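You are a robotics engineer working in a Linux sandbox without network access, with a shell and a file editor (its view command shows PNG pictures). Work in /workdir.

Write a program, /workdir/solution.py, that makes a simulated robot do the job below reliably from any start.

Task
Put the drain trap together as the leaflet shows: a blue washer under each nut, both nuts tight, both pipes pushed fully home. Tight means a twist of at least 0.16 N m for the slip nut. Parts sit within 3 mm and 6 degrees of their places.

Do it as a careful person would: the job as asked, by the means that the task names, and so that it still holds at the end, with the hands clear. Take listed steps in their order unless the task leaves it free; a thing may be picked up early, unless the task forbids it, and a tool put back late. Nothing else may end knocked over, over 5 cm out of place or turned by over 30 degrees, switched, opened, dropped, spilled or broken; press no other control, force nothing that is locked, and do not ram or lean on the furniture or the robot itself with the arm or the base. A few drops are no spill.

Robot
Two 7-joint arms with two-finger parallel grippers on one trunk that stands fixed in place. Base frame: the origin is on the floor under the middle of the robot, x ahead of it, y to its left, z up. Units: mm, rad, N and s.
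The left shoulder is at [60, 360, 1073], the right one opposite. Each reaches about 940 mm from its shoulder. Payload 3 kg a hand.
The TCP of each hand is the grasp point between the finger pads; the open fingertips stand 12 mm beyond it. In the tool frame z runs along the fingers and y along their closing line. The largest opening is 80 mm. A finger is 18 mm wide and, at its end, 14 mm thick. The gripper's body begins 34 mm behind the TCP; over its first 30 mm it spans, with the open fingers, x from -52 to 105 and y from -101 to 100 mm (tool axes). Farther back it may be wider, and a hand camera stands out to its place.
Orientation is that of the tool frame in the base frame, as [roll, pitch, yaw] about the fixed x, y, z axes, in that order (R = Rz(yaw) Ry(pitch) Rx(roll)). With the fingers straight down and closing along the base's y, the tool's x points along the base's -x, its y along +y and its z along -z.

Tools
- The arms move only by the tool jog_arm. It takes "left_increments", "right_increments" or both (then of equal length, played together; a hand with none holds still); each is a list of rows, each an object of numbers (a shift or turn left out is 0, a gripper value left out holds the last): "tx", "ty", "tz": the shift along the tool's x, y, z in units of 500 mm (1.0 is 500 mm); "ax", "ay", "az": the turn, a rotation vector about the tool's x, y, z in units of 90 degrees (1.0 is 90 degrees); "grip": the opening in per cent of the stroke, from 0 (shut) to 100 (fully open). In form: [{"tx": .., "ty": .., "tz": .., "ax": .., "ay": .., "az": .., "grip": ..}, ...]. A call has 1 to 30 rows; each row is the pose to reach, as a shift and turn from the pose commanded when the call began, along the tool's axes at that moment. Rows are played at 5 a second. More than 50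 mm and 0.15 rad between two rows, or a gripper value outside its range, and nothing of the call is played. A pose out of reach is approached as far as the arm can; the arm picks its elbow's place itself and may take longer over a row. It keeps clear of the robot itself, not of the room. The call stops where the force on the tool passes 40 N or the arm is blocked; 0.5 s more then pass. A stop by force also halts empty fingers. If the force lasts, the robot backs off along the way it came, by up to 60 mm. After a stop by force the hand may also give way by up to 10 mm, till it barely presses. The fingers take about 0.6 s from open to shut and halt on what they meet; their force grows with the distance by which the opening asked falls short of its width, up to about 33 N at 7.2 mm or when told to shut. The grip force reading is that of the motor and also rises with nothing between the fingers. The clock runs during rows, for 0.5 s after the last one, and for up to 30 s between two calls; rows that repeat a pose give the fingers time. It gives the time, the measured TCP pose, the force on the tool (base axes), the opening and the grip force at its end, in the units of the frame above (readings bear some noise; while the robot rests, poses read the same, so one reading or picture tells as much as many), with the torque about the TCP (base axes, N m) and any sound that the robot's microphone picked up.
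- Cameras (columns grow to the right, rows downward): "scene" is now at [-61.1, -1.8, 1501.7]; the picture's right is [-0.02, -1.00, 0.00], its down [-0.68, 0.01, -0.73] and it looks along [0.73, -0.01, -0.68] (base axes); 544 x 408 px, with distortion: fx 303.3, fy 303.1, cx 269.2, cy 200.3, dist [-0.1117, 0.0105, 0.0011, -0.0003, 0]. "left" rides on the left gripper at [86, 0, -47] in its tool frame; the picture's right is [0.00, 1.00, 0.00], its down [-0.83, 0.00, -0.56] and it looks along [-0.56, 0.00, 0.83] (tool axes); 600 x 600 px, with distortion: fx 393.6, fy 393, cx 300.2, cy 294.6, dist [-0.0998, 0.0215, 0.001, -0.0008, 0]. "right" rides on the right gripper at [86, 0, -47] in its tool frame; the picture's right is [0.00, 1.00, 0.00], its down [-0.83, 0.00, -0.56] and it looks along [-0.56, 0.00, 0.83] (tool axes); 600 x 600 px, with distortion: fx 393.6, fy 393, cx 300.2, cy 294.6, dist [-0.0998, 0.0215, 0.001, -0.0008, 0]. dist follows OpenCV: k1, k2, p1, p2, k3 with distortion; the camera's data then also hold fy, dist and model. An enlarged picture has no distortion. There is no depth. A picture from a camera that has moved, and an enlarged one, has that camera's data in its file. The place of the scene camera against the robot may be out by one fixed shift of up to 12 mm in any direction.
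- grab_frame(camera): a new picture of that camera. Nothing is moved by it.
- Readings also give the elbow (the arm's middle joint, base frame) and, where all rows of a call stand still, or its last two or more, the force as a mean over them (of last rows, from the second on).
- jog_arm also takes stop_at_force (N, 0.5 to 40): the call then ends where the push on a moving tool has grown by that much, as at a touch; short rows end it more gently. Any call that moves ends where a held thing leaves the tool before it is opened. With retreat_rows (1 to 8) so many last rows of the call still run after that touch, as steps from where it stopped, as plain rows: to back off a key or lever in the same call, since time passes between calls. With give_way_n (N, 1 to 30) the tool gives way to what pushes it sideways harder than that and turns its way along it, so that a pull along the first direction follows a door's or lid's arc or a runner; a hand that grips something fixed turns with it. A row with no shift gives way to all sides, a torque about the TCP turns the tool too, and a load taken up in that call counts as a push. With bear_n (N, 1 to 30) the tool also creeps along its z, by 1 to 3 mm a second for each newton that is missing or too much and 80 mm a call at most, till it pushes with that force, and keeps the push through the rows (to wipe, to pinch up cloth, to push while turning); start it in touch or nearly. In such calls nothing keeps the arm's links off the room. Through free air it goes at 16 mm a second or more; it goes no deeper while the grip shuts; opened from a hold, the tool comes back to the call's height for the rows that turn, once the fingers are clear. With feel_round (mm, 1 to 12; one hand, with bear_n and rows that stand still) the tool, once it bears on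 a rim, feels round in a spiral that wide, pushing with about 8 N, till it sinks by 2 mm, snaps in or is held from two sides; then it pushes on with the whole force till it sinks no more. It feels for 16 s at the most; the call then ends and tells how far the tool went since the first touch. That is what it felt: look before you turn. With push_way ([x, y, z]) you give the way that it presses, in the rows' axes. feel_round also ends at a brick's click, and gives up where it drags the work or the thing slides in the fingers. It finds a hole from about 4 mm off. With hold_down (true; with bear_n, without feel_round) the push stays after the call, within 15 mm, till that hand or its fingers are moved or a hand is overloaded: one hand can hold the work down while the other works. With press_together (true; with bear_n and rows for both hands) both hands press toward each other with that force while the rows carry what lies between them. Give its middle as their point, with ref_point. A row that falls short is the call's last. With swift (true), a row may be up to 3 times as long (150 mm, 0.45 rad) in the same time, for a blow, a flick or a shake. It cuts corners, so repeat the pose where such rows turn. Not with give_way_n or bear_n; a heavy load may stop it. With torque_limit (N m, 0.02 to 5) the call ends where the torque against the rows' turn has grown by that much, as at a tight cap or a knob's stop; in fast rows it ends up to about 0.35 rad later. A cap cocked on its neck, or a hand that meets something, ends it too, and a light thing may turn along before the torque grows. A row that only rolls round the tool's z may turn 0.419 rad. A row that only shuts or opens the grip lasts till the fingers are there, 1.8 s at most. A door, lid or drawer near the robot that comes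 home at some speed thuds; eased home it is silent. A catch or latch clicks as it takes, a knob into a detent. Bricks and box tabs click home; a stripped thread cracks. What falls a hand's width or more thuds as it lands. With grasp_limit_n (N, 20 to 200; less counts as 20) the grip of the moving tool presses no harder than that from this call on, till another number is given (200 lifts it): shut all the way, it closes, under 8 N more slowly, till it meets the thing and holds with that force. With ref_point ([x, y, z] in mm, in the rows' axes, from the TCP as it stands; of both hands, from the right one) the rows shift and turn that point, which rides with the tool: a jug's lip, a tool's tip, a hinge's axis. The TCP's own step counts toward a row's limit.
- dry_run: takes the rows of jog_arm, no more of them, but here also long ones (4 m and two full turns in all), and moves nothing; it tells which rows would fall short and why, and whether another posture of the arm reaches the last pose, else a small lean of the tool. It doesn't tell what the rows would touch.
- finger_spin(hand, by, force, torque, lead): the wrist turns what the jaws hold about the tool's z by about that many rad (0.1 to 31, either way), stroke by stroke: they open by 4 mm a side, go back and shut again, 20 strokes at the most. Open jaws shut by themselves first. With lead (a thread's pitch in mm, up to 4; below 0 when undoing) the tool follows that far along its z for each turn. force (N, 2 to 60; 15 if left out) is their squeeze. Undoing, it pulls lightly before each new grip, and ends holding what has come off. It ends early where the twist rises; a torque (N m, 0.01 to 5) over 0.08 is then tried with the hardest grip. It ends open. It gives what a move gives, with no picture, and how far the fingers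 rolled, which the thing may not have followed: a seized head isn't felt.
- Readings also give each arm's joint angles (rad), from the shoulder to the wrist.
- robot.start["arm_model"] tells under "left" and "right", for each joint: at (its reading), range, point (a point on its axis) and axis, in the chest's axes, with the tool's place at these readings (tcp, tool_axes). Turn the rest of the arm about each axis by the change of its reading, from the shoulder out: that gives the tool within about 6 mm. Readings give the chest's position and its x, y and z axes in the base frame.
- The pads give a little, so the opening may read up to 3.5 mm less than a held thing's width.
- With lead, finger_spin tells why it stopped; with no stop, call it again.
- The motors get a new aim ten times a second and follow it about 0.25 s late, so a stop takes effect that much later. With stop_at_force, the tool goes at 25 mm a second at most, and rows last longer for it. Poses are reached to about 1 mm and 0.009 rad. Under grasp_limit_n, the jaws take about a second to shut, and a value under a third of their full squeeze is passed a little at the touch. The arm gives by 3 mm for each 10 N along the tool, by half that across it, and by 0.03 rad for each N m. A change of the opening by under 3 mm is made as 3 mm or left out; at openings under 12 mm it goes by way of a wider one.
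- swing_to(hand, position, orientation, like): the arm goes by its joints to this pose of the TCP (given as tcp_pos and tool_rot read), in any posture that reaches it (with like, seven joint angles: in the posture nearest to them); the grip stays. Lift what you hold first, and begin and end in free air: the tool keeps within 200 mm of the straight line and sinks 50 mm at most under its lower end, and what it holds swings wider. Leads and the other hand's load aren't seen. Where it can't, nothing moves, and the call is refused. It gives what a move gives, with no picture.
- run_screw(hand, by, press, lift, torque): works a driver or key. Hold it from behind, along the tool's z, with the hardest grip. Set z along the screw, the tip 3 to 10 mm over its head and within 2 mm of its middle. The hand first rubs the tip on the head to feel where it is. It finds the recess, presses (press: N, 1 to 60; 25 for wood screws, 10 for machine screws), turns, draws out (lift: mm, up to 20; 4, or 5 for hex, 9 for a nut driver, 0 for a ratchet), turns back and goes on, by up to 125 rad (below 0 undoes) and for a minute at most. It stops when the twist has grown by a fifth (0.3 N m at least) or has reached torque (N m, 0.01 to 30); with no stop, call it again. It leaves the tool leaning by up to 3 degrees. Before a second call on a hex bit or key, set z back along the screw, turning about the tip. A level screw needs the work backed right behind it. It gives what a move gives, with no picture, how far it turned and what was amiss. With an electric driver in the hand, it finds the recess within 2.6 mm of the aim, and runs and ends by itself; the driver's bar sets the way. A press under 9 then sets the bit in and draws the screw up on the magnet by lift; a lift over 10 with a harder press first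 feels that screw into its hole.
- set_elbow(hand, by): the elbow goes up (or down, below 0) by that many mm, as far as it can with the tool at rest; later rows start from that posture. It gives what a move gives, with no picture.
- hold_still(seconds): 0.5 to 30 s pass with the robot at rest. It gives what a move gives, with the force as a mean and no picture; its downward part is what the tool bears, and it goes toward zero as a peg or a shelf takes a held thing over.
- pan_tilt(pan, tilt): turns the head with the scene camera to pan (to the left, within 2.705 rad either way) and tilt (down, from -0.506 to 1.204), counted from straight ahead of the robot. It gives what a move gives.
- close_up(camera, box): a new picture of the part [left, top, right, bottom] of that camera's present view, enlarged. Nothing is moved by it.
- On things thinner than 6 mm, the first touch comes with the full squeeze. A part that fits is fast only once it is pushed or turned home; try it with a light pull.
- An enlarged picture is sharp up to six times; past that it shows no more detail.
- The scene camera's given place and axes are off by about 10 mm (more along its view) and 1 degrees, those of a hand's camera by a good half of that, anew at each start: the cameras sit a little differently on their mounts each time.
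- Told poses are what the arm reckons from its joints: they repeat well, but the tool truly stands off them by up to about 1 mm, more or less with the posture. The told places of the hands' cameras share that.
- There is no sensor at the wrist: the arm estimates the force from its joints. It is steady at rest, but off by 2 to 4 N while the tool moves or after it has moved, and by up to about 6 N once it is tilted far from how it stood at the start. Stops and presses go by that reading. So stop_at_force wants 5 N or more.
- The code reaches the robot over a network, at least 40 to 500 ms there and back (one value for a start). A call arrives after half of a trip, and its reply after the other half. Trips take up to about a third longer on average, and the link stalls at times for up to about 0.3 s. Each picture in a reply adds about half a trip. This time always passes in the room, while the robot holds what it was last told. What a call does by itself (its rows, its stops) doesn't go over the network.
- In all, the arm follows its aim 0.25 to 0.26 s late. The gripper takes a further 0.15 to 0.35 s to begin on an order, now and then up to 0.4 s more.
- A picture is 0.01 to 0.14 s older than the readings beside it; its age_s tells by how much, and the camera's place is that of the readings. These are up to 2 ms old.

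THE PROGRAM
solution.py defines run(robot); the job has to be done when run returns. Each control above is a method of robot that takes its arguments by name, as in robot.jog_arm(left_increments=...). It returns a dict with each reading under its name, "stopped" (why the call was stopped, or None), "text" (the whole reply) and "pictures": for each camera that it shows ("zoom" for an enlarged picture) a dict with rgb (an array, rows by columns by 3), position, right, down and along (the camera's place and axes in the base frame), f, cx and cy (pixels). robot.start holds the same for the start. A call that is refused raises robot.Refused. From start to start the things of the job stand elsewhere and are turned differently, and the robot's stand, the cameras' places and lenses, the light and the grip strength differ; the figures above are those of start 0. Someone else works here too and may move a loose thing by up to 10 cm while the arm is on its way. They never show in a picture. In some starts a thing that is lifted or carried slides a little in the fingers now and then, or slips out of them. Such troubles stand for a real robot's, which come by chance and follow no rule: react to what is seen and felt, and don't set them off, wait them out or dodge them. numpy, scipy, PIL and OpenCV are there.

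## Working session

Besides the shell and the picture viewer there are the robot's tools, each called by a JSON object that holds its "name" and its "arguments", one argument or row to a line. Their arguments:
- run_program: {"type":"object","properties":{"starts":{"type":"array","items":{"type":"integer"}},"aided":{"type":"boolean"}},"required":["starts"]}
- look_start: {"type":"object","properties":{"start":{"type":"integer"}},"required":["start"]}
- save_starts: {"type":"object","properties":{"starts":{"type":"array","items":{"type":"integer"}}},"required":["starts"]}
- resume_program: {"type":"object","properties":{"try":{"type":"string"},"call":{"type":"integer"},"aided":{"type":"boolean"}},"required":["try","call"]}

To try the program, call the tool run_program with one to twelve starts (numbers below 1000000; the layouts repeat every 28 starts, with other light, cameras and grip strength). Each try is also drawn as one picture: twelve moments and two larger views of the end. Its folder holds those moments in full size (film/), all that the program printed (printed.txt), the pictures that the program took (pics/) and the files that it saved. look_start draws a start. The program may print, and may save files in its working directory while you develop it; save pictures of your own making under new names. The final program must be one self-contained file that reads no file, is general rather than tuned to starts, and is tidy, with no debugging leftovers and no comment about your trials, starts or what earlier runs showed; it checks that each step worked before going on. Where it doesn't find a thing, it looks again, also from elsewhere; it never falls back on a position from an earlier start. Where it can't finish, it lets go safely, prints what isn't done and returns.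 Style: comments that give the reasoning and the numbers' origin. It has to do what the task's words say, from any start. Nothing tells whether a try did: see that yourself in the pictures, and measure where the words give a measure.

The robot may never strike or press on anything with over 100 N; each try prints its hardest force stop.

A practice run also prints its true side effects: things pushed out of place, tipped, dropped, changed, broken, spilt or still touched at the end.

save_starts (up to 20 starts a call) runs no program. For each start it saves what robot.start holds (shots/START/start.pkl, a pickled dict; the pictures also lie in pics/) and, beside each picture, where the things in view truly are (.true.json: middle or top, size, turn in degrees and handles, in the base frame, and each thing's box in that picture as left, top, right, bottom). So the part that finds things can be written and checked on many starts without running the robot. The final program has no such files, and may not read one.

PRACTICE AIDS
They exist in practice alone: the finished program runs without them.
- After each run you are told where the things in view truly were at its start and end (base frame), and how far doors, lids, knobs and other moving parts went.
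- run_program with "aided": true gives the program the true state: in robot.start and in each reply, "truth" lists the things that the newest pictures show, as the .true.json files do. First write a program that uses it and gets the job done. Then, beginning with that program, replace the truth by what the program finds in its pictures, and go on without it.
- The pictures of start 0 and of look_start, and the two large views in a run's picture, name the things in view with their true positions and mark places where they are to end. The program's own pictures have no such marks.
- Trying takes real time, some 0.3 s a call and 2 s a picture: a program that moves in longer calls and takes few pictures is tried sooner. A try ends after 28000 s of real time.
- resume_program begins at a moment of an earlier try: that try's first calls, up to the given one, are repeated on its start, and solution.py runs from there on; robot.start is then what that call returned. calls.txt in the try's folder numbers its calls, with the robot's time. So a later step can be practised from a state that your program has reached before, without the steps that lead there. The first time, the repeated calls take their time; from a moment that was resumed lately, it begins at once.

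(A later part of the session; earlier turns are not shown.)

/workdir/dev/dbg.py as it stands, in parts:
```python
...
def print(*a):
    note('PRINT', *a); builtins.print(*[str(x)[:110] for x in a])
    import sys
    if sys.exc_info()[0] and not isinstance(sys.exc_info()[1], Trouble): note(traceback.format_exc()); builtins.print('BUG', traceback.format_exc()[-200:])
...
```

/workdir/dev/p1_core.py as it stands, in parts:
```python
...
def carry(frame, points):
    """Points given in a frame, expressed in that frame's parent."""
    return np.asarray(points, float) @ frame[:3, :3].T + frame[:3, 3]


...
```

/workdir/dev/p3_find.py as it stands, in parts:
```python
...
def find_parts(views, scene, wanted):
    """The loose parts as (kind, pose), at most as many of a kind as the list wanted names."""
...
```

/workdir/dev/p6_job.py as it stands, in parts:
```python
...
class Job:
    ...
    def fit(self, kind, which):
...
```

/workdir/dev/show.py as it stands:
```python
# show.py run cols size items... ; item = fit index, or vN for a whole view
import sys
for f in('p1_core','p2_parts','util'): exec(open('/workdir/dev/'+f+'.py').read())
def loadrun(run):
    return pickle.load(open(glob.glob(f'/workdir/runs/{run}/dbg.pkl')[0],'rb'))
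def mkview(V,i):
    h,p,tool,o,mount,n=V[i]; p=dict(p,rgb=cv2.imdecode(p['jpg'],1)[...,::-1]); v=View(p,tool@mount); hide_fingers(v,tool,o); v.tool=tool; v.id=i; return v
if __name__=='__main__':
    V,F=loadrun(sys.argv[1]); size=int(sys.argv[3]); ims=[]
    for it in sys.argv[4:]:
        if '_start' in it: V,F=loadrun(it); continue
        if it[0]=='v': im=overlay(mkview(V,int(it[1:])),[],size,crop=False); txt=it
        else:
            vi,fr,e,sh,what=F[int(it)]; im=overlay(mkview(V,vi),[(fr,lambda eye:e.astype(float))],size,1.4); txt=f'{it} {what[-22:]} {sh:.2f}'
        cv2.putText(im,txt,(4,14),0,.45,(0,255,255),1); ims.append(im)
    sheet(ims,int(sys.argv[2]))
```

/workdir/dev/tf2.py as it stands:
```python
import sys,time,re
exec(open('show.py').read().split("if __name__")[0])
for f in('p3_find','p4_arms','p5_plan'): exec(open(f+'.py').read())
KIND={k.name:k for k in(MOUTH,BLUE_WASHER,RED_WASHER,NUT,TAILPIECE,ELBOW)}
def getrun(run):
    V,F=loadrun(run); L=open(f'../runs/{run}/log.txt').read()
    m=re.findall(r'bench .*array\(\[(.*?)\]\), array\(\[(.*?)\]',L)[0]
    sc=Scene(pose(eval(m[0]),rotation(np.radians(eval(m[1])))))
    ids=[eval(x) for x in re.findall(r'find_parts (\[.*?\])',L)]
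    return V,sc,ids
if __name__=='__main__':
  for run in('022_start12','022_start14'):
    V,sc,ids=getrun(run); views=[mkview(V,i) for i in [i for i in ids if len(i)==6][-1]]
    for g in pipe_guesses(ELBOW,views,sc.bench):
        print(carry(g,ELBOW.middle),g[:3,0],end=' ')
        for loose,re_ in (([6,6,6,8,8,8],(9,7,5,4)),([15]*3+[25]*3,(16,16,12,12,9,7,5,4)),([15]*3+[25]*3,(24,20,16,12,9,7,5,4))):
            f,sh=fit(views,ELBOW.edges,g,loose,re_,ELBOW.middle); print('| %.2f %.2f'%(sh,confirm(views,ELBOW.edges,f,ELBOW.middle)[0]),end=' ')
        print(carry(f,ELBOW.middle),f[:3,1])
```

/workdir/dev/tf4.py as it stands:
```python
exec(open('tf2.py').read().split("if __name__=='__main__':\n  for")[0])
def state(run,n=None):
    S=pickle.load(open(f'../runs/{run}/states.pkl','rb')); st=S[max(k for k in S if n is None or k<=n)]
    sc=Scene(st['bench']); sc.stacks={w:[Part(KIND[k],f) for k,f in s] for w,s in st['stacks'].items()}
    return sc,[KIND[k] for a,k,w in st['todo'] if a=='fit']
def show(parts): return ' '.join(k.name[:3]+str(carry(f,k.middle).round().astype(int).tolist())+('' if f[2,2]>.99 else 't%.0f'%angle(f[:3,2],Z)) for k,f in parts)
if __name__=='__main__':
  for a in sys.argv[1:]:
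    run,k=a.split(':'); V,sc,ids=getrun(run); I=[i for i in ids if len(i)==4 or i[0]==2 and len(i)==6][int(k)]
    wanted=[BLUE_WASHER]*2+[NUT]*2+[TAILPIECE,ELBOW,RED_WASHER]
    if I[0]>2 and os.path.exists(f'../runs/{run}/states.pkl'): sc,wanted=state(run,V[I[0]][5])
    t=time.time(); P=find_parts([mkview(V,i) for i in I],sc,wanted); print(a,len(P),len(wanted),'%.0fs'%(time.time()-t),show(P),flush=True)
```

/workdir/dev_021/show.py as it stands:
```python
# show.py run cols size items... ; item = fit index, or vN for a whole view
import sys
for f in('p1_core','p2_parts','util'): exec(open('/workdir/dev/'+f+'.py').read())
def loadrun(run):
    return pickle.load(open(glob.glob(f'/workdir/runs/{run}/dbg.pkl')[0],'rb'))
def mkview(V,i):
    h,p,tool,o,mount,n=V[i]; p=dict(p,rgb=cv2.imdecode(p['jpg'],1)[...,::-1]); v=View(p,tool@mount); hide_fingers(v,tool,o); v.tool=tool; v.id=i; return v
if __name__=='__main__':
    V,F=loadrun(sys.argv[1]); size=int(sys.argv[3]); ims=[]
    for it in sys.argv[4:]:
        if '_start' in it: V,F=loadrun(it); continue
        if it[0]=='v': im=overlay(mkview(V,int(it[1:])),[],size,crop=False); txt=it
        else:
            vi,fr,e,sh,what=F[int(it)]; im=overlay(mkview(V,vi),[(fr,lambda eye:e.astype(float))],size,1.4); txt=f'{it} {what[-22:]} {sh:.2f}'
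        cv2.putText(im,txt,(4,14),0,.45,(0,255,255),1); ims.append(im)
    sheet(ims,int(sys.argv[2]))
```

{"name": "run_program", "arguments": {
  "starts": [30,31,32,35,38,39,41,43,46,50,53,54],
  "aided": true
}}

```text
start 30: the program ran to its end; ended at 1054 s after 313 calls; force stops 0; side effects: none; picture: runs/030_start30/film.png
truly, at the start (base frame, mm): slip washer middle [668.0, 175.0, 770.0], turned -90.0 degrees; slip washer middle [668.0, -45.0, 770.0], turned -90.0 degrees; flanged tailpiece middle [839.0, 209.0, 812.0], turned 70.0 degrees; outlet elbow middle [813.0, -135.0, 815.0], turned -90.0 degrees; flange washer middle [879.0, 72.0, 764.0], turned 30.0 degrees; slip nut middle [624.0, 244.0, 768.0], turned 82.0 degrees; slip nut middle [737.0, -113.0, 768.0], turned -88.0 degrees; trap bend middle [793.0, 65.0, 832.0], turned -90.0 degrees; trap board middle [743.0, 65.0, 789.0], turned -90.0 degrees
truly, at the end (base frame, mm): slip washer middle [793.0, 20.0, 877.0], turned -126.0 degrees; slip washer middle [793.0, 110.0, 907.0], turned -106.0 degrees; flanged tailpiece middle [839.0, 209.0, 812.0], turned 70.0 degrees; outlet elbow middle [813.0, -135.0, 815.0], turned -90.0 degrees; flange washer middle [877.0, 72.0, 764.0], turned 30.0 degrees; slip nut middle [793.0, 20.0, 882.0], turned 42.0 degrees; slip nut middle [893.0, 40.0, 775.0], turned -70.0 degrees
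(let fall: blue washer)
(let fall: blue washer)
(let fall: blue washer)
(let fall: blue washer)
(let fall: slip nut)
no grasp reaches the slip nut
no grasp reaches the slip nut
no grasp reaches the slip nut
no grasp reaches the slip nut
the slip nut is no longer where it was seen
the slip nut is no longer where it was seen
Giving up: 7 attempts failed
Not done: fit the slip nut at the high mouth

start 31: the program ran to its end; ended at 721 s after 321 calls; force stops 0; side effects: none; picture: runs/030_start31/film.png
truly, at the start (base frame, mm): slip washer middle [668.0, 125.0, 770.0], turned -90.0 degrees; slip washer middle [668.0, -95.0, 770.0], turned -90.0 degrees; flanged tailpiece middle [829.0, 264.0, 812.0], turned -7.0 degrees; outlet elbow middle [813.0, -185.0, 815.0], turned -90.0 degrees; flange washer middle [600.0, 47.0, 764.0], turned -31.0 degrees; slip nut middle [678.0, 225.0, 768.0], turned -90.0 degrees; slip nut middle [701.0, -187.0, 768.0], turned -77.0 degrees; trap bend middle [793.0, 15.0, 832.0], turned -90.0 degrees; trap board middle [743.0, 15.0, 789.0], turned -90.0 degrees
truly, at the end (base frame, mm): slip washer middle [794.0, -31.0, 878.0], turned -41.0 degrees; slip washer middle [793.0, 60.0, 907.0], turned -71.0 degrees; flanged tailpiece middle [829.0, 264.0, 812.0], turned -7.0 degrees; outlet elbow middle [813.0, -185.0, 815.0], turned -90.0 degrees; flange washer middle [600.0, 47.0, 764.0], turned -30.0 degrees; slip nut middle [678.0, 225.0, 768.0], turned -90.0 degrees; slip nut middle [708.0, -187.0, 768.0], turned -102.0 degrees
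(let fall: blue washer)
(let fall: blue washer)
from near by, the blue washer sits right after all
(let fall: blue washer)
the low mouth does not look as it should
the low mouth does not look as it should
the low mouth does not look as it should
the low mouth does not look as it should
the low mouth does not look as it should
the low mouth does not look as it should
the low mouth does not look as it should
Giving up: 7 attempts failed
Not done: fit the slip nut at the low mouth
Not done: fit the slip nut at the high mouth

start 32: the program ran to its end; ended at 455 s after 224 calls; force stops 0; side effects: none; picture: runs/030_start32/film.png
truly, at the start (base frame, mm): slip washer middle [668.0, 225.0, 770.0], turned -90.0 degrees; slip washer middle [668.0, 5.0, 770.0], turned -90.0 degrees; flanged tailpiece middle [779.0, 346.0, 812.0], turned 169.0 degrees; outlet elbow middle [813.0, -85.0, 815.0], turned -90.0 degrees; flange washer middle [602.0, 62.0, 764.0], turned 162.0 degrees; slip nut middle [631.0, 297.0, 768.0], turned 105.0 degrees; slip nut middle [735.0, -14.0, 768.0], turned -89.0 degrees; trap bend middle [793.0, 115.0, 832.0], turned -90.0 degrees
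truly, at the end (base frame, mm): slip washer middle [792.0, 70.0, 877.0], turned 158.0 degrees; slip washer middle [793.0, 160.0, 907.0], turned -75.0 degrees; flanged tailpiece middle [779.0, 346.0, 812.0], turned 169.0 degrees; outlet elbow middle [813.0, -85.0, 815.0], turned -90.0 degrees; flange washer middle [602.0, 62.0, 764.0], turned 162.0 degrees; slip nut middle [793.0, 70.0, 882.0], turned 52.0 degrees; slip nut middle [793.0, 160.0, 912.0], turned -121.0 degrees
(let fall: blue washer)
(let fall: blue washer)
(let fall: blue washer)
from near by, the blue washer sits right after all
the slip nut is no longer where it was seen
(let fall: slip nut)
The trap is together.

start 35: the program ran to its end; ended at 1329 s after 368 calls; force stops 0; side effects: none; picture: runs/030_start35/film.png
truly, at the start (base frame, mm): slip washer middle [668.0, 175.0, 770.0], turned -90.0 degrees; slip washer middle [668.0, -45.0, 770.0], turned -90.0 degrees; flanged tailpiece middle [852.0, 272.0, 812.0], turned 83.0 degrees; outlet elbow middle [813.0, -135.0, 815.0], turned -90.0 degrees; flange washer middle [580.0, 140.0, 755.0], turned 79.0 degrees; slip nut middle [678.0, 275.0, 768.0], turned -90.0 degrees; slip nut middle [689.0, 29.0, 768.0], turned 169.0 degrees
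truly, at the end (base frame, mm): slip washer middle [792.0, 20.0, 877.0], turned 179.0 degrees; slip washer middle [793.0, 110.0, 907.0], turned 133.0 degrees; flanged tailpiece middle [852.0, 272.0, 812.0], turned 83.0 degrees; outlet elbow middle [813.0, -135.0, 815.0], turned -90.0 degrees; flange washer middle [580.0, 140.0, 755.0], turned 79.0 degrees; slip nut middle [793.0, 20.0, 882.0], turned -130.0 degrees; slip nut middle [902.0, 72.0, 764.0], turned -24.0 degrees
(let fall: blue washer)
(let fall: blue washer)
(let fall: blue washer)
(let fall: blue washer)
(let fall: slip nut)
the slip nut is no longer where it was seen
the slip nut is no longer where it was seen
the slip nut is no longer where it was seen
the slip nut is no longer where it was seen
the slip nut is no longer where it was seen
the slip nut is no longer where it was seen
Giving up: 7 attempts failed
Not done: fit the slip nut at the high mouth

start 38: the program ran to its end; ended at 390 s after 166 calls; force stops 0; side effects: none; picture: runs/030_start38/film.png
truly, at the start (base frame, mm): slip washer middle [668.0, 125.0, 770.0], turned -90.0 degrees; slip washer middle [668.0, -95.0, 770.0], turned -90.0 degrees; flanged tailpiece middle [796.0, 343.0, 761.0], turned 169.0 degrees; outlet elbow middle [813.0, -185.0, 815.0], turned -90.0 degrees; flange washer middle [602.0, -186.0, 764.0], turned -23.0 degrees; slip nut middle [584.0, 130.0, 764.0], turned -87.0 degrees; slip nut middle [678.0, -195.0, 768.0], turned -90.0 degrees; trap bend middle [793.0, 15.0, 832.0], turned -90.0 degrees; trap board middle [743.0, 15.0, 789.0], turned -90.0 degrees
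truly, at the end (base frame, mm): slip washer middle [793.0, -30.0, 877.0], turned -121.0 degrees; slip washer middle [915.0, -117.0, 752.0], turned -37.0 degrees; flanged tailpiece middle [796.0, 343.0, 761.0], turned 169.0 degrees; outlet elbow middle [813.0, -185.0, 815.0], turned -90.0 degrees; flange washer middle [602.0, -186.0, 764.0], turned -23.0 degrees; slip nut middle [583.0, 130.0, 764.0], turned -87.0 degrees; slip nut middle [678.0, -195.0, 768.0], turned -90.0 degrees
(let fall: blue washer)
the fingers did not close on the blue washer
(let fall: blue washer)
no grasp reaches the blue washer
no grasp reaches the blue washer
no grasp reaches the blue washer
no grasp reaches the blue washer
no grasp reaches the blue washer
no grasp reaches the blue washer
no grasp reaches the blue washer
Giving up: 7 attempts failed
Not done: fit the blue washer at the high mouth
Not done: fit the slip nut at the low mouth
Not done: fit the slip nut at the high mouth

start 39: the program ran to its end; ended at 818 s after 282 calls; force stops 0; side effects: slip nut outlet on the floor; picture: runs/030_start39/film.png
truly, at the start (base frame, mm): slip washer middle [668.0, 125.0, 770.0], turned -90.0 degrees; slip washer middle [668.0, -95.0, 770.0], turned -90.0 degrees; flanged tailpiece middle [841.0, 159.0, 812.0], turned -62.0 degrees; outlet elbow middle [813.0, -185.0, 815.0], turned -90.0 degrees; flange washer middle [666.0, 54.0, 764.0], turned -169.0 degrees; slip nut middle [594.0, 232.0, 768.0], turned 64.0 degrees; slip nut middle [684.0, -208.0, 768.0], turned 156.0 degrees
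truly, at the end (base frame, mm): slip washer middle [794.0, 61.0, 907.0], turned -91.0 degrees; slip washer middle [793.0, -29.0, 877.0], turned -148.0 degrees; flanged tailpiece middle [841.0, 159.0, 812.0], turned -62.0 degrees; outlet elbow middle [814.0, -185.0, 815.0], turned -90.0 degrees; flange washer middle [666.0, 54.0, 764.0], turned -169.0 degrees; slip nut middle [793.0, -30.0, 882.0], turned 55.0 degrees
(let fall: blue washer)
(let fall: blue washer)
(let fall: blue washer)
the slip nut is no longer where it was seen
(let fall: slip nut)
the slip nut is no longer where it was seen
the slip nut lies the other way round
the slip nut is no longer where it was seen
the slip nut is no longer where it was seen
the slip nut is no longer where it was seen
Giving up: 7 attempts failed
Not done: fit the slip nut at the high mouth

start 41: the program ran to its end; ended at 372 s after 162 calls; force stops 0; side effects: none; picture: runs/030_start41/film.png
truly, at the start (base frame, mm): slip washer middle [668.0, 175.0, 770.0], turned -90.0 degrees; slip washer middle [668.0, -45.0, 770.0], turned -90.0 degrees; flanged tailpiece middle [715.0, 314.0, 812.0], turned -139.0 degrees; outlet elbow middle [813.0, -135.0, 815.0], turned -90.0 degrees; flange washer middle [697.0, 83.0, 764.0], turned 76.0 degrees; slip nut middle [599.0, 187.0, 768.0], turned -96.0 degrees; slip nut middle [739.0, -159.0, 768.0], turned 151.0 degrees
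truly, at the end (base frame, mm): slip washer middle [668.0, 175.0, 770.0], turned -90.0 degrees; slip washer middle [794.0, 22.0, 883.0], turned -23.0 degrees; flanged tailpiece middle [715.0, 314.0, 812.0], turned -139.0 degrees; outlet elbow middle [813.0, -135.0, 815.0], turned -90.0 degrees; flange washer middle [697.0, 83.0, 764.0], turned 76.0 degrees; slip nut middle [599.0, 187.0, 768.0], turned -96.0 degrees; slip nut middle [739.0, -159.0, 768.0], turned 151.0 degrees
(let fall: blue washer)
(let fall: blue washer)
the blue washer does not sit right at the low mouth
the blue washer is no longer where it was seen
the left hand did not get through: stopped in row 3 (left hand): the held thing left the tool; the commanded p
the blue washer is no longer where it was seen
the blue washer lies the other way round
Giving up: 7 attempts failed
Not done: fit the blue washer at the low mouth
Not done: fit the blue washer at the high mouth
Not done: fit the slip nut at the low mouth
Not done: fit the slip nut at the high mouth

start 43: the program ran to its end; ended at 736 s after 349 calls; force stops 0; side effects: none; picture: runs/030_start43/film.png
truly, at the start (base frame, mm): slip washer middle [668.0, 125.0, 770.0], turned -90.0 degrees; slip washer middle [668.0, -95.0, 770.0], turned -90.0 degrees; flanged tailpiece middle [766.0, 303.0, 794.0], turned -79.0 degrees; outlet elbow middle [813.0, -185.0, 815.0], turned -90.0 degrees; flange washer middle [621.0, -14.0, 764.0], turned 72.0 degrees; slip nut middle [654.0, 210.0, 768.0], turned 27.0 degrees; slip nut middle [712.0, -198.0, 768.0], turned 167.0 degrees; trap bend middle [793.0, 15.0, 832.0], turned -90.0 degrees; trap board middle [743.0, 15.0, 789.0], turned -90.0 degrees
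truly, at the end (base frame, mm): slip washer middle [792.0, -31.0, 877.0], turned -93.0 degrees; slip washer middle [792.0, 60.0, 907.0], turned -136.0 degrees; flanged tailpiece middle [766.0, 303.0, 794.0], turned -79.0 degrees; outlet elbow middle [812.0, -185.0, 815.0], turned -90.0 degrees; flange washer middle [619.0, -10.0, 764.0], turned 69.0 degrees; slip nut middle [792.0, 59.0, 912.0], turned 34.0 degrees; slip nut middle [792.0, -31.0, 882.0], turned -163.0 degrees
(let fall: blue washer)
the fingers did not close on the blue washer
the fingers did not close on the blue washer
the other hand can't take the blue washer over
(let fall: blue washer)
(let fall: blue washer)
(let fall: blue washer)
the blue washer has slid to the fingertips
the blue washer is no longer where it was seen
(let fall: slip nut)
The trap is together.

start 46: the program ran to its end; ended at 691 s after 327 calls; force stops 0; side effects: none; picture: runs/030_start46/film.png
truly, at the start (base frame, mm): slip washer middle [668.0, 175.0, 770.0], turned -90.0 degrees; slip washer middle [668.0, -45.0, 770.0], turned -90.0 degrees; flanged tailpiece middle [753.0, 178.0, 812.0], turned 91.0 degrees; outlet elbow middle [813.0, -135.0, 815.0], turned -90.0 degrees; flange washer middle [600.0, 101.0, 764.0], turned 121.0 degrees; slip nut middle [632.0, 268.0, 768.0], turned -119.0 degrees; slip nut middle [723.0, -122.0, 768.0], turned -116.0 degrees
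truly, at the end (base frame, mm): slip washer middle [793.0, 110.0, 907.0], turned -95.0 degrees; slip washer middle [791.0, 19.0, 878.0], turned -116.0 degrees; flanged tailpiece middle [753.0, 177.0, 812.0], turned 92.0 degrees; outlet elbow middle [813.0, -136.0, 815.0], turned -90.0 degrees; flange washer middle [600.0, 100.0, 764.0], turned 121.0 degrees; slip nut middle [693.0, 237.0, 768.0], turned -49.0 degrees; slip nut middle [723.0, -123.0, 768.0], turned -116.0 degrees
(let fall: blue washer)
(let fall: blue washer)
the blue washer does not sit right at the low mouth
from near by, the blue washer sits right after all
(let fall: blue washer)
the low mouth does not look as it should
the slip nut is no longer where it was seen
the low mouth does not look as it should
the low mouth does not look as it should
the low mouth does not look as it should
the low mouth does not look as it should
the low mouth does not look as it should
Giving up: 7 attempts failed
Not done: fit the slip nut at the low mouth
Not done: fit the slip nut at the high mouth

start 50: the program ran to its end; ended at 418 s after 146 calls; force stops 0; side effects: none; picture: runs/030_start50/film.png
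truly, at the start (base frame, mm): slip washer middle [668.0, 25.0, 770.0], turned -90.0 degrees; slip washer middle [668.0, -195.0, 770.0], turned -90.0 degrees; flanged tailpiece middle [768.0, 83.0, 812.0], turned 79.0 degrees; outlet elbow middle [813.0, -285.0, 815.0], turned -90.0 degrees; flange washer middle [579.0, -109.0, 754.0], turned -54.0 degrees; slip nut middle [602.0, 129.0, 768.0], turned 165.0 degrees; slip nut middle [741.0, -222.0, 768.0], turned 12.0 degrees; trap bend middle [793.0, -85.0, 832.0], turned -90.0 degrees; trap board middle [743.0, -85.0, 789.0], turned -90.0 degrees
truly, at the end (base frame, mm): slip washer middle [649.0, -86.0, 762.0], turned 75.0 degrees; slip washer middle [674.0, -191.0, 770.0], turned -90.0 degrees; flanged tailpiece middle [771.0, 87.0, 812.0], turned 80.0 degrees; outlet elbow middle [820.0, -280.0, 815.0], turned -90.0 degrees; flange washer middle [581.0, -109.0, 750.0], turned -45.0 degrees; slip nut middle [605.0, 132.0, 768.0], turned 165.0 degrees; slip nut middle [746.0, -218.0, 768.0], turned 12.0 degrees
(let fall: blue washer)
the fingers did not close on the blue washer
the blue washer is not seen in the fingers
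the fingers did not close on the blue washer
the fingers did not close on the blue washer
the blue washer lies the other way round
the other hand can't take the blue washer over
Giving up: 7 attempts failed
Not done: fit the blue washer at the low mouth
Not done: fit the blue washer at the high mouth
Not done: fit the slip nut at the low mouth
Not done: fit the slip nut at the high mouth

start 53: the program ran to its end; ended at 905 s after 284 calls; force stops 0; side effects: slip washer inlet on the floor; picture: runs/030_start53/film.png
truly, at the start (base frame, mm): slip washer middle [668.0, 125.0, 770.0], turned -90.0 degrees; slip washer middle [668.0, -95.0, 770.0], turned -90.0 degrees; flanged tailpiece middle [853.0, 239.0, 812.0], turned -35.0 degrees; outlet elbow middle [813.0, -185.0, 815.0], turned -90.0 degrees; flange washer middle [601.0, 161.0, 764.0], turned -55.0 degrees; slip nut middle [637.0, 37.0, 768.0], turned 58.0 degrees; slip nut middle [725.0, -190.0, 768.0], turned -4.0 degrees; trap bend middle [793.0, 15.0, 832.0], turned -90.0 degrees; trap board middle [743.0, 15.0, 789.0], turned -90.0 degrees
truly, at the end (base frame, mm): slip washer middle [513.0, 340.0, 4.0], turned -57.0 degrees; slip washer middle [794.0, -31.0, 877.0], turned 135.0 degrees; flanged tailpiece middle [853.0, 239.0, 812.0], turned -35.0 degrees; outlet elbow middle [813.0, -185.0, 815.0], turned -90.0 degrees; flange washer middle [601.0, 161.0, 764.0], turned -55.0 degrees; slip nut middle [637.0, 37.0, 768.0], turned 58.0 degrees; slip nut middle [725.0, -190.0, 768.0], turned -4.0 degrees
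the right hand did not get through: stopped in row 5 (right hand): the held thing left the tool; the commanded
(let fall: blue washer)
(let fall: blue washer)
(let fall: blue washer)
the fingers did not close on the blue washer
the blue washer is no longer where it was seen
the blue washer is no longer where it was seen
the blue washer is no longer where it was seen
the blue washer is no longer where it was seen
the blue washer is no longer where it was seen
Giving up: 7 attempts failed
Not done: fit the blue washer at the high mouth
Not done: fit the slip nut at the low mouth
Not done: fit the slip nut at the high mouth

start 54: the program ran to its end; ended at 549 s after 276 calls; force stops 0; side effects: none; picture: runs/030_start54/film.png
truly, at the start (base frame, mm): slip washer middle [668.0, 125.0, 770.0], turned -90.0 degrees; slip washer middle [668.0, -95.0, 770.0], turned -90.0 degrees; flanged tailpiece middle [734.0, 133.0, 812.0], turned 25.0 degrees; outlet elbow middle [813.0, -185.0, 815.0], turned -90.0 degrees; flange washer middle [613.0, -28.0, 764.0], turned -10.0 degrees; slip nut middle [583.0, 91.0, 764.0], turned 153.0 degrees; slip nut middle [678.0, -195.0, 768.0], turned -90.0 degrees
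truly, at the end (base frame, mm): slip washer middle [791.0, -30.0, 877.0], turned -110.0 degrees; slip washer middle [792.0, 61.0, 907.0], turned -108.0 degrees; flanged tailpiece middle [733.0, 134.0, 812.0], turned 25.0 degrees; outlet elbow middle [811.0, -185.0, 815.0], turned -90.0 degrees; flange washer middle [612.0, -27.0, 764.0], turned -10.0 degrees; slip nut middle [792.0, 61.0, 912.0], turned -30.0 degrees; slip nut middle [792.0, -29.0, 882.0], turned -65.0 degrees
(let fall: blue washer)
(let fall: blue washer)
the fingers did not close on the blue washer
(let fall: blue washer)
(let fall: blue washer)
(let fall: slip nut)
The trap is together.
```

```bash
cd /workdir/dev; for r in 31 46; do echo == $r; grep -n "SEAT\|PRINT\|TRUE slip washer \[79\|fit .* mouth\|TRUE trap b" ../runs/030_start$r/log.txt | awk '/sits right after/{f=NR} {a[NR]=$0} END{for(i=f-8;i<f+3;i++)print a[i]; for(i=f+3;i<=NR;i++) if(a[i]~/mouth\+blue/ && n++<5) print a[i]}' | sed 's/  */ /g' | cut -c1-170; done
```

```text
== 31
93: fit 18 view 22 mouth [792.75 -30.07 875.42] d [-0.36 -0.03 -0.11] axis [0. 0.] yaw 0.1 share 0.75
95: TRUE slip washer [791.0, -32.0, 886.0] yaw -40.0 tilt 1 [881.0, 890.0]
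99: TRUE slip washer [790.0, -31.0, 883.0] yaw -40.0 tilt 2 [878.0, 888.0]
101: TRUE slip washer [795.0, -31.0, 903.0] yaw -40.0 tilt 1 [899.0, 908.0]
104: TRUE slip washer [794.0, -31.0, 878.0] yaw -40.0 tilt 4 [872.0, 884.0]
105:PRINT (let fall: blue washer)
117:SEAT False blue washer low [1.3 2.19 2.84] tilt 4.1
123:SEAT True blue washer low [0.49 2.12 0.88] tilt 0.0
124:PRINT from near by, the blue washer sits right after all
125:SEAT True blue washer low [0.49 2.12 0.88] tilt 0.0
138: TRUE slip washer [793.0, 59.0, 950.0] yaw -72.0 tilt 0 [946.0, 954.0]
183: fit 36 view 43 mouth+blue_washer [793.28 -30.69 877.54] d [ 0.54 -0.62 2.04] axis [0. 0.] yaw 0.1 share 0.30
187: fit 38 view 44 mouth+blue_washer [792.31 -30.74 877.72] d [-0.44 -0.67 2.22] axis [0. 0.] yaw 0.1 share 0.38
219: fit 43 view 52 mouth+blue_washer [794. -30.06 876.62] d [1.26 0.02 1.11] axis [0. 0.] yaw 0.1 share 0.31
223: fit 45 view 53 mouth+blue_washer [792.68 -30.68 877.72] d [-0.07 -0.61 2.21] axis [0. 0.] yaw 0.1 share 0.41
255: fit 50 view 61 mouth+blue_washer [793.85 -30.14 876.57] d [ 1.11 -0.06 1.07] axis [0. 0.] yaw 0.1 share 0.33
== 46
140: fit 27 view 32 mouth [793.03 21.37 874.58] d [ 0.18 -0.05 0.06] axis [0. 0.] yaw 0.2 share 0.81
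145: TRUE slip washer [790.0, 20.0, 883.0] yaw -117.0 tilt 1 [878.0, 887.0]
147: TRUE slip washer [791.0, 19.0, 881.0] yaw -117.0 tilt 1 [876.0, 885.0]
149: TRUE slip washer [791.0, 20.0, 878.0] yaw -117.0 tilt 5 [872.0, 885.0]
152:SEAT False blue washer low [ 0.25 -1.38 1.19] tilt 4.6
153:PRINT the blue washer does not sit right at the low mouth
154:SEAT False blue washer low [ 0.25 -1.38 1.19] tilt 4.6
159:SEAT True blue washer low [ 1. -1.33 0.82] tilt 0.0
160:PRINT from near by, the blue washer sits right after all
161:SEAT True blue washer low [ 1. -1.33 0.82] tilt 0.0
173: TRUE slip washer [792.0, 110.0, 951.0] yaw -95.0 tilt 0 [947.0, 955.0]
217: fit 45 view 50 mouth+blue_washer [790.52 22.37 877.93] d [-2.51 0.99 3.41] axis [0. 0.] yaw 0.2 share 0.32
221: fit 47 view 51 mouth+blue_washer [790.74 22.73 877.14] d [-2.29 1.35 2.62] axis [0. 0.] yaw 0.2 share 0.30
267: fit 53 view 64 mouth+blue_washer [790.88 22.32 877.74] d [-2.15 0.94 3.21] axis [0. 0.] yaw 0.2 share 0.36
271: fit 55 view 65 mouth+blue_washer [792.23 21.49 875.16] d [-0.8 0.11 0.63] axis [0. 0.] yaw 0.2 share 0.45
305: fit 60 view 73 mouth+blue_washer [790.86 21.9 877.94] d [-2.17 0.52 3.41] axis [0. 0.] yaw 0.2 share 0.37
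```

```bash
cd /workdir/dev; sed -n 112,153p ../runs/030_start46/log.txt | sed -e 's/ T \[[^]]*\]//; s/ E \[[^]]*\]//; s/  */ /g' | cut -c1-170; python3 show.py 030_start46 4 300 22 23 25 26 27 28 29 30
```

```text
 71 139.1 attempt/survey/travel/move l [762.4, 355.3, 1096.2] y-70.0 t0.1 F [-2.7, 0.2, 0.8] o 79.9 0.0 
find_parts [24, 25, 26, 27] 36s
 blue washer [789.01 17.97 878.58] [0.19 0.19 0.96]
 blue washer [667.68 175.77 770.25] [-0. -0. 1.]
 slip nut [ 723.19 -120.94 767.25] [-0.01 -0.02 1. ]
 slip nut [630.75 268.53 767.57] [0.03 0.02 1. ]
SEAT False blue washer low [ 4.33 -4.51 3.24] tilt 15.7
 73 155.3 can_reach/make_room/park/move r [459.8, -429.8, 1113.3] y0.2 t0.2 F [-0.6, 0.7, -1.5] o 79.9 0.2 
 75 160.2 take/pick/travel/move l [788.9, 21.8, 939.1] y35.3 t5.6 F [-1.4, -1.1, 0.3] o 61.8 0.1 
 fit 19 view 28 blue_washer [788.87 17.15 873.06] d [ 0.63 -0.06 -1.66] axis [10.95 10.89] yaw 13.9 share 1.00
 77 161.9 fit/take/pick/move l [791.2, 20.8, 908.0] y35.3 t5.6 F [-0.3, 1.2, 1.0] o 61.8 0.1 
 fit 20 view 29 blue_washer [788.62 17.14 873.19] d [-0.25 -0.01 0.13] axis [10.99 10.86] yaw 13.9 share 0.97
SEAT False blue washer low [ 4.4 -4.13 1.7 ] tilt 15.6
 79 163.5 take/pick/_xfeel/feel l {'stop_at_force': 7.0} [789.6, 18.8, 889.1] y35.3 t5.5 F [0.3, -0.3, 0.3] o 61.8 0.0 
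 80 164.7 fit/take/pick/grip l [789.5, 18.9, 889.1] y35.3 t5.5 F [0.2, -0.3, 0.3] o 44.8 39.3 
 TRUE slip washer [789.0, 17.0, 880.0] yaw -101.0 tilt 16 [867.0, 892.0]
 81 166.2 take/pick/lift/move l [789.2, 18.7, 938.7] y35.3 t5.5 F [-1.5, 1.3, 0.5] o 44.8 38.5 
 TRUE slip washer [789.0, 17.0, 929.0] yaw -101.0 tilt 16 [917.0, 942.0]
 fit 21 view 30 blue_washer [788.94 18.04 923.06] d [0.62 1.1 0.27] axis [11.88 8.74] yaw 13.9 share 0.79
 84 169.6 insert/lower/travel/move l [789.4, 19.9, 929.8] y20.4 t20.1 F [-1.0, -0.2, -0.1] o 44.8 39.2 
 TRUE slip washer [791.0, 19.0, 920.0] yaw -117.0 tilt 0 [916.0, 924.0]
 fit 22 view 31 blue_washer [793.18 20.8 914.49] d [ 0.38 -0.07 -0.05] axis [-0.31 -0.15] yaw 0.0 share 0.72
 fit 23 view 31 blue_washer [794.38 21.17 914.21] d [ 1.59 0.29 -0.33] axis [-0.56 -0.28] yaw 0.1 share 0.73
 fit 24 view 31 mouth [792.85 21.43 874.67] d [ 0.12 -0.12 0.19] axis [0. 0.] yaw 0.2 share 0.84
 86 171.4 fit/insert/lower/move l [787.8, 20.5, 910.7] y20.3 t19.6 F [1.2, 0.6, 0.4] o 44.8 38.8 
 TRUE slip washer [789.0, 20.0, 901.0] yaw -117.0 tilt 1 [897.0, 906.0]
 fit 25 view 32 blue_washer [791.65 21.53 895.28] d [-0.99 -0.22 0.22] axis [ 0.18 -0.03] yaw 0.1 share 0.72
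 fit 26 view 32 blue_washer [792.97 21.8 894.97] d [ 0.33 0.06 -0.1 ] axis [-0.1 -0.17] yaw 0.2 share 0.73
 fit 27 view 32 mouth [793.03 21.37 874.58] d [ 0.18 -0.05 0.06] axis [0. 0.] yaw 0.2 share 0.81
 88 173.5 fit/insert/lower/move l [787.7, 20.3, 894.1] y20.3 t19.6 F [-1.0, 0.8, 2.0] o 44.8 39.4 
 TRUE slip washer [789.0, 20.0, 885.0] yaw -117.0 tilt 1 [880.0, 889.0]
 fit 28 view 33 blue_washer [791.63 21.32 878.66] d [-1.24 -0.29 0.29] axis [ 0.01 -0.15] yaw 0.2 share 0.75
 90 175.4 fit/insert/lower/move l [789.0, 20.2, 892.4] y20.3 t19.6 F [-1.4, 0.2, 1.6] o 44.8 39.1 
 TRUE slip washer [790.0, 20.0, 883.0] yaw -117.0 tilt 1 [878.0, 887.0]
 91 177.1 insert/lower/_xfeel/feel l {'stop_at_force': 7.0} [789.4, 19.7, 890.5] y20.4 t19.6 F [-0.7, 0.0, 0.6] o 44.8 38.7 STOP stopped in row 6 (left hand): the force o
 TRUE slip washer [791.0, 19.0, 881.0] yaw -117.0 tilt 1 [876.0, 885.0]
 92 178.2 fit/insert/release/grip l [789.6, 20.7, 890.4] y20.4 t19.6 F [-0.5, 0.2, -0.2] o 77.7 0.1 
 TRUE slip washer [791.0, 20.0, 878.0] yaw -117.0 tilt 5 [872.0, 885.0]
 93 179.8 insert/release/rise/move l [788.5, 22.4, 940.1] y20.4 t19.6 F [-2.0, 0.5, -1.6] o 77.7 0.0 
 fit 29 view 34 blue_washer [791.65 21.12 872.72] d [-1.67 0.37 -2.35] axis [4.32 1.57] yaw 0.2 share 1.00
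SEAT False blue washer low [ 0.25 -1.38 1.19] tilt 4.6
PRINT the blue washer does not sit right at the low mouth
```

View /workdir/pics/m.png

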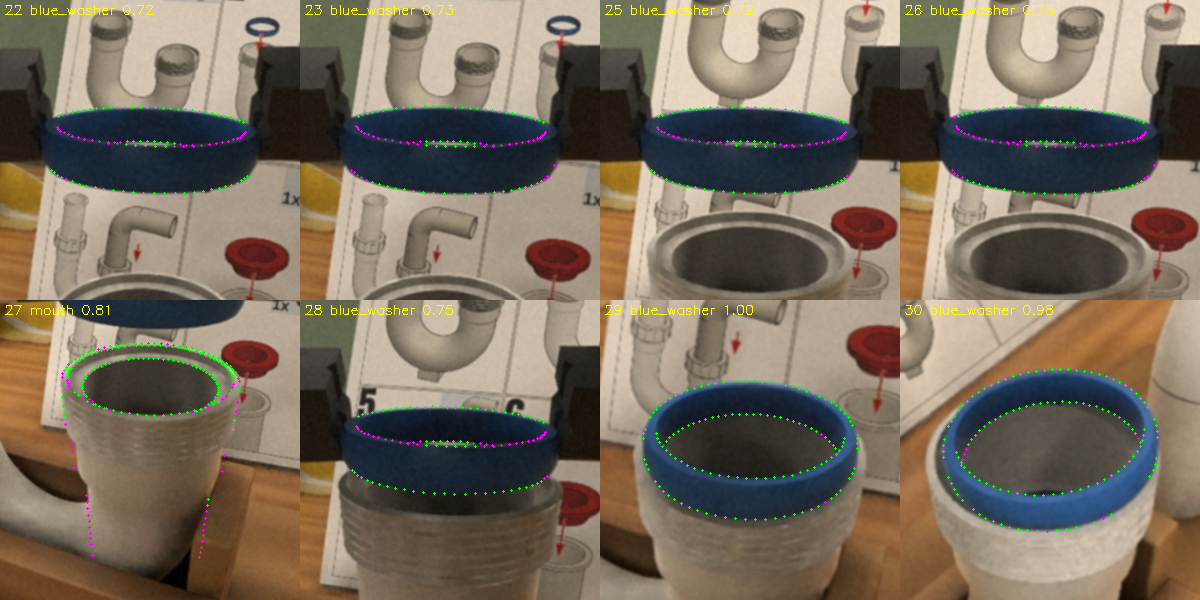

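```bash
cd /workdir/dev; cat > ctx.sh <<'EOF'
#!/bin/sh
# ctx.sh run regex nth lines : filtered lines before the nth match
sed -e 's/ T \[[^]]*\]//; s/ E \[[^]]*\]//; s/  */ /g; s/_attempt2\///; s/attempt\///' -e "s/{'stop_at_force': \([0-9.]*\)}/s\1/" /workdir/runs/$1/log.txt | grep -v "survey/travel\|park/move\|let_go/" | awk -v n=$3 -v k=$4 '{a[NR]=$0} /'"$2"'/{if(++c==n){for(i=NR-k;i<=NR;i++)print a[i]; exit}}' | cut -c1-${5:-150}
EOF
chmod +x ctx.sh; for r in 32 39 35; do echo == $r; ./ctx.sh 030_start$r "nut is no longer" 1 6; grep -A4 "^find_parts" ../runs/030_start$r/log.txt | grep "slip nut\|find_parts" | sed 's/  */ /g' | cut -c1-100 | sed -n '7,24p'; done
```

```text
== 32
STEP 129 fit slip nut low real 464
 131 266.9 take/pick/travel/move l [629.3, 297.0, 824.8] y-10.8 t4.6 F [1.1, 0.2, -0.2] o 76.0 0.1 
 fit 37 view 47 slip_nut [630.48 296.65 757.29] d [ 0.26 0.21 -0.32] axis [-0.12 0.07] yaw -0.3 share 0.96
 133 268.9 fit/take/pick/move l [629.1, 296.2, 794.4] y-10.8 t4.6 F [-0.3, -0.4, -0.9] o 76.0 0.1 
 TRUE slip nut [690.0, 315.0, 768.0] yaw 103.0 tilt 0 [758.0, 777.0]
 fit 38 view 48 slip_nut [635.49 302.61 759.87] d [5.03 5.95 2.59] axis [1.55 0.53] yaw -0.3 share 0.13
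PRINT the slip nut is no longer where it was seen
find_parts [24, 25, 26, 27] 24s
 slip nut [734.74 -14.43 767.27] [-0.04 -0.01 1. ]
 slip nut [630.73 296.17 767.34] [0. 0.01 1. ]
find_parts [41, 42, 43, 44] 22s
 slip nut [630.22 296.45 767.36] [0.02 0. 1. ]
 slip nut [734.73 -14.42 767.33] [-0.02 -0.01 1. ]
find_parts [49, 50, 51, 52] 77s
 slip nut [734.88 -14.58 767.19] [-0.02 -0.01 1. ]
 slip nut [689.28 313.99 767.44] [0. 0.01 1. ]
find_parts [66, 67, 68, 69] 68s
 slip nut [784.03 162.21 905.8 ] [-0.58 0.26 0.77]
SEAT False slip nut high [-0.22 -2.41 4.22] tilt 39.3
== 39
 148 309.3 take/pick/travel/move r [683.3, -208.7, 825.5] y17.9 t19.9 F [0.1, -0.1, 1.9] o 76.3 0.0 
 TRUE steel brush cup [853.0, -610.0, 782.0] yaw 0.0 tilt 0 [740.0, 825.0]
 fit 49 view 52 slip_nut [ 683.93 -208.36 757.99] d [-0.08 -0.69 0.03] axis [-0.09 0.01] yaw -2.5 share 0.95
 150 311.5 fit/take/pick/move r [682.7, -208.4, 795.4] y17.9 t19.9 F [0.5, -0.7, 1.9] o 76.3 0.0 
 TRUE slip nut [759.0, -204.0, 768.0] yaw 157.0 tilt 0 [758.0, 777.0]
 fit 50 view 53 slip_nut [ 689.86 -215.48 760.69] d [ 5.95 -7.13 2.7 ] axis [0.15 0.08] yaw -2.5 share 0.15
PRINT the slip nut is no longer where it was seen
find_parts [24, 25, 26, 27] 50s
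 slip nut [ 684.09 -208.2 767.43] [ 0. -0.02 1. ]
 slip nut [593.19 231.35 767.85] [-0. 0.03 1. ]
find_parts [41, 42, 43, 44] 40s
 slip nut [ 684.01 -207.67 767.71] [ 0.01 -0.01 1. ]
 slip nut [593.32 231.49 766.33] [-0.02 0.03 1. ]
find_parts [54, 55, 56, 57] 82s
 slip nut [ 758.81 -203.51 767.48] [-0.01 -0.01 1. ]
find_parts [64, 65, 66, 67] 57s
find_parts [64, 65, 66, 67, 68, 69] 57s
find_parts [64, 65, 66, 67, 68, 69, 70, 71] 83s
 slip nut [792.53 -23.35 887.39] [ 0.06 -0.94 0.32]
find_parts [73, 74, 75, 76] 17s
find_parts [73, 74, 75, 76, 77, 78] 25s
find_parts [73, 74, 75, 76, 77, 78, 79, 80] 57s
 slip nut [792.61 -23.59 887.17] [ 0.04 -0.94 0.34]
find_parts [83, 84, 85, 86] 38s
find_parts [83, 84, 85, 86, 87, 88] 15s
== 35
find_parts [68, 69, 70, 71, 72, 73, 74, 75, 76, 77] 44s
find_parts [68, 69, 70, 71, 72, 73, 74, 75, 76, 77, 78, 79] 81s
 slip nut [797.56 107.43 900.94] [-0.11 0.05 0.99]
SEAT False slip nut high [ 3.47 5.08 -3.24] tilt 7.0
 226 652.0 take/pick/travel/move l [796.0, 106.1, 958.3] y-29.0 t12.1 F [0.4, -0.4, -0.3] o 78.3 0.2 
 fit 64 view 80 slip_nut [800.7 106.47 888.21] d [ 2.06 -0.46 -3.06] axis [-5.73 3.1 ] yaw 1.1 share 0.48
PRINT the slip nut is no longer where it was seen
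find_parts [24, 25, 26, 27] 57s
 slip nut [677.77 275.02 768.42] [ 0.01 -0.01 1. ]
 slip nut [689.76 28.12 767.29] [-0. 0. 1.]
find_parts [41, 42, 43, 44] 31s
 slip nut [677.8 274.89 768.31] [0.01 0. 1. ]
 slip nut [689.88 27.94 767.04] [-0.01 -0. 1. ]
find_parts [51, 52, 53, 54] 46s
 slip nut [678.07 274.63 768.28] [ 0.01 -0.01 1. ]
 slip nut [690.26 27.99 767.71] [-0.01 0. 1. ]
find_parts [68, 69, 70, 71] 70s
find_parts [68, 69, 70, 71, 72, 73] 84s
find_parts [68, 69, 70, 71, 72, 73, 74, 75] 58s
find_parts [68, 69, 70, 71, 72, 73, 74, 75, 76, 77] 44s
find_parts [68, 69, 70, 71, 72, 73, 74, 75, 76, 77, 78, 79] 81s
 slip nut [797.56 107.43 900.94] [-0.11 0.05 0.99]
SEAT False slip nut high [ 3.47 5.08 -3.24] tilt 7.0
find_parts [81, 82, 83, 84] 26s
 slip nut [793.54 18.67 896.86] [-0.01 -0.01 -1. ]
```

```bash
cd /workdir/dev; grep "TRUE slip nut" ../runs/030_start35/log.txt | tail -1;  grep "TRUE slip nut" ../runs/030_start30/log.txt | grep -v 793 | tail -1; python3 show.py 030_start35 4 300 v70 v71 v74 v75; cat > tf11.py <<'EOF'
exec(open('tf4.py').read().split("if __name__=='__main__':\n  for a")[0])
_c=confirm
def confirm(views,model,frame,pivot):
    o=_c(views,model,frame,pivot)
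    if o[0]:
        import traceback
        print('   ',[f.name for f in traceback.extract_stack() if f.name in('lodged',)],'%.2f joint %.2f'%(o[0],fit(views,model,o[1],[.1]*6,(2,1.5))[1]),carry(o[1],pivot).round(),o[1][:3,2])
    return o
for a in sys.argv[1:]:
    run,i,n=a.split(':'); V,sc,ids=getrun(run); sc,wanted=state(run,V[int(i)][5]); t=time.time()
    print(a,show(find_parts([mkview(V,k) for k in range(int(i),int(i)+int(n))],sc,wanted)),'%.0fs'%(time.time()-t))
EOF
export OMP_NUM_THREADS=1; python3 tf11.py 030_start35:68:12 030_start35:81:4 > /tmp/a.txt & python3 tf11.py 030_start39:64:8 029_start38:40:8 > /tmp/b.txt; wait; cat /tmp/a.txt; grep -v "768\.\|763\.\|764\." /tmp/b.txt
```

```text
      TRUE slip nut [902.0, 72.0, 764.0] yaw -24.0 tilt 150 [736.0, 792.0]
      TRUE slip nut [893.0, 40.0, 775.0] yaw -70.0 tilt 163 [756.0, 794.0]
    [] 1.72 joint 0.54 [793.  20. 882.] [ 0.03 -0.02  1.  ]
    [] 1.30 joint 0.28 [786.  26. 887.] [ 0.69 -0.67  0.27]
    [] 1.09 joint 0.29 [797. 108. 901.] [ 0.83 -0.56  0.02]
    [] 1.66 joint 0.59 [794.  19. 881.] [0.02 0.01 1.  ]
    [] 1.68 joint 0.56 [793.  19. 881.] [ 0.03 -0.01  1.  ]
    [] 1.68 joint 0.59 [794.  19. 881.] [0.01 0.02 1.  ]
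    [] 1.67 joint 0.55 [793.  19. 881.] [ 0.03 -0.01  1.  ]
    [] 1.14 joint 0.33 [800. 111. 914.] [ 0.05 -0.1  -0.99]
    [] 1.68 joint 0.58 [793.  19. 881.] [0.02 0.   1.  ]
    [] 1.69 joint 0.60 [794.  19. 881.] [0.02 0.02 1.  ]
    [] 1.68 joint 0.59 [793.  19. 881.] [0.02 0.01 1.  ]
    [] 1.68 joint 0.53 [793.  20. 882.] [ 0.03 -0.02  1.  ]
    [] 1.67 joint 0.57 [793.  19. 881.] [ 0.03 -0.01  1.  ]
    [] 1.64 joint 0.59 [794.  19. 881.] [0.03 0.01 1.  ]
030_start35:68:12 sli[786, 26, 887]t74 23s
    [] 1.60 joint 0.52 [792.  21. 882.] [ 0.01 -0.02  1.  ]
    [] 1.66 joint 0.69 [793.  19. 880.] [0.01 0.   1.  ]
    [] 1.67 joint 0.70 [793.  19. 880.] [ 0.02 -0.01  1.  ]
    [] 1.69 joint 0.70 [793.  19. 880.] [0.01 0.01 1.  ]
    [] 1.67 joint 0.70 [793.  19. 880.] [0.02 0.   1.  ]
    [] 1.08 joint 0.40 [794.  19. 897.] [-0.01 -0.01 -1.  ]
030_start35:81:4 sli[794, 19, 897]t179 11s
    [] 1.70 joint 0.75 [793. -30. 881.] [ 0.02 -0.    1.  ]
    [] 1.71 joint 0.75 [793. -29. 881.] [ 0.01 -0.01  1.  ]
    [] 1.71 joint 0.76 [793. -30. 881.] [0.02 0.   1.  ]
    [] 1.71 joint 0.76 [793. -30. 881.] [ 0.01 -0.    1.  ]
    [] 1.72 joint 0.76 [793. -30. 881.] [ 0.02 -0.01  1.  ]
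    [] 1.74 joint 0.76 [793. -30. 881.] [ 0.02 -0.01  1.  ]
    [] 1.70 joint 0.75 [793. -29. 881.] [ 0.01 -0.01  1.  ]
    [] 1.73 joint 0.77 [793. -30. 881.] [ 0.01 -0.01  1.  ]
    [] 1.71 joint 0.76 [793. -30. 881.] [ 0.01 -0.    1.  ]
    [] 1.08 joint 0.28 [791. -31. 900.] [-0.02  0.03 -1.  ]
    [] 1.23 joint 0.32 [793. -23. 887.] [ 0.06 -0.94  0.33]
    [] 1.70 joint 0.76 [793. -30. 881.] [ 0.01 -0.    1.  ]
030_start39:64:8 sli[793, -23, 887]t71 17s
    [] 1.86 joint 0.75 [791.  55. 913.] [0.31 0.77 0.55]
    [] 1.89 joint 0.83 [793. -31. 878.] [0. 0. 1.]
    [] 1.74 joint 0.21 [797. -35. 872.] [ 0.73 -0.67  0.12]
    [] 1.71 joint 0.78 [791.  56. 912.] [0.31 0.77 0.55]
    [] 1.89 joint 0.83 [793. -31. 878.] [0. 0. 1.]
    [] 1.73 joint 0.78 [791.  56. 912.] [0.32 0.77 0.55]
    [] 1.88 joint 0.83 [793. -31. 878.] [ 0. -0.  1.]
    [] 1.89 joint 0.83 [793. -31. 878.] [ 0. -0.  1.]
    [] 1.66 joint 0.21 [795. -30. 873.] [-0.99 -0.04  0.11]
    [] 1.79 joint 0.77 [792.  55. 912.] [0.31 0.77 0.55]
    [] 1.65 joint 0.22 [796.  55. 907.] [0.6  0.75 0.28]
    [] 1.91 joint 0.83 [793. -31. 878.] [ 0. -0.  1.]
    [] 1.76 joint 0.22 [795. -32. 873.] [-0.92  0.39  0.01]
    [] 1.72 joint 0.77 [791.  55. 912.] [0.33 0.77 0.54]
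    [] 1.57 joint 0.16 [792.  76. 896.] [0.31 0.34 0.89]
    [] 1.90 joint 0.83 [793. -31. 878.] [ 0. -0.  1.]
    [] 1.83 joint 0.27 [793. -31. 876.] [-0.01 -0.95  0.31]
    [] 1.52 joint 0.37 [582. 133. 760.] [-0.51 -0.01  0.86]
    [] 1.20 joint 0.29 [ 674. -186.  781.] [ 0.44 -0.85 -0.29]
    [] 1.34 joint 0.32 [584. 130. 761.] [-0.77  0.55  0.32]
    [] 1.69 joint 0.39 [582. 133. 761.] [-0.51 -0.01  0.86]
    [] 1.73 joint 0.39 [582. 132. 761.] [-0.51 -0.01  0.86]
    ['lodged'] 1.38 joint 0.21 [794. -31. 873.] [ 0.88 -0.46 -0.08]
    ['lodged'] 1.86 joint 0.23 [792. -31. 875.] [ 0.02 -0.96  0.27]
    ['lodged'] 1.87 joint 0.27 [792. -32. 877.] [-0.02 -0.95  0.3 ]
    ['lodged'] 1.89 joint 0.81 [791.  56. 912.] [0.31 0.77 0.55]
    ['lodged'] 1.90 joint 0.80 [791.  56. 912.] [0.31 0.77 0.55]
    ['lodged'] 1.42 joint 0.23 [790.  58. 915.] [-0.31  0.52  0.8 ]
    ['lodged'] 1.88 joint 0.79 [791.  56. 912.] [0.31 0.77 0.55]
029_start38:40:8 blu[791, 56, 912]t56 sli[584, 129, 764]t31 sli[678, -195, 768] 21s
```

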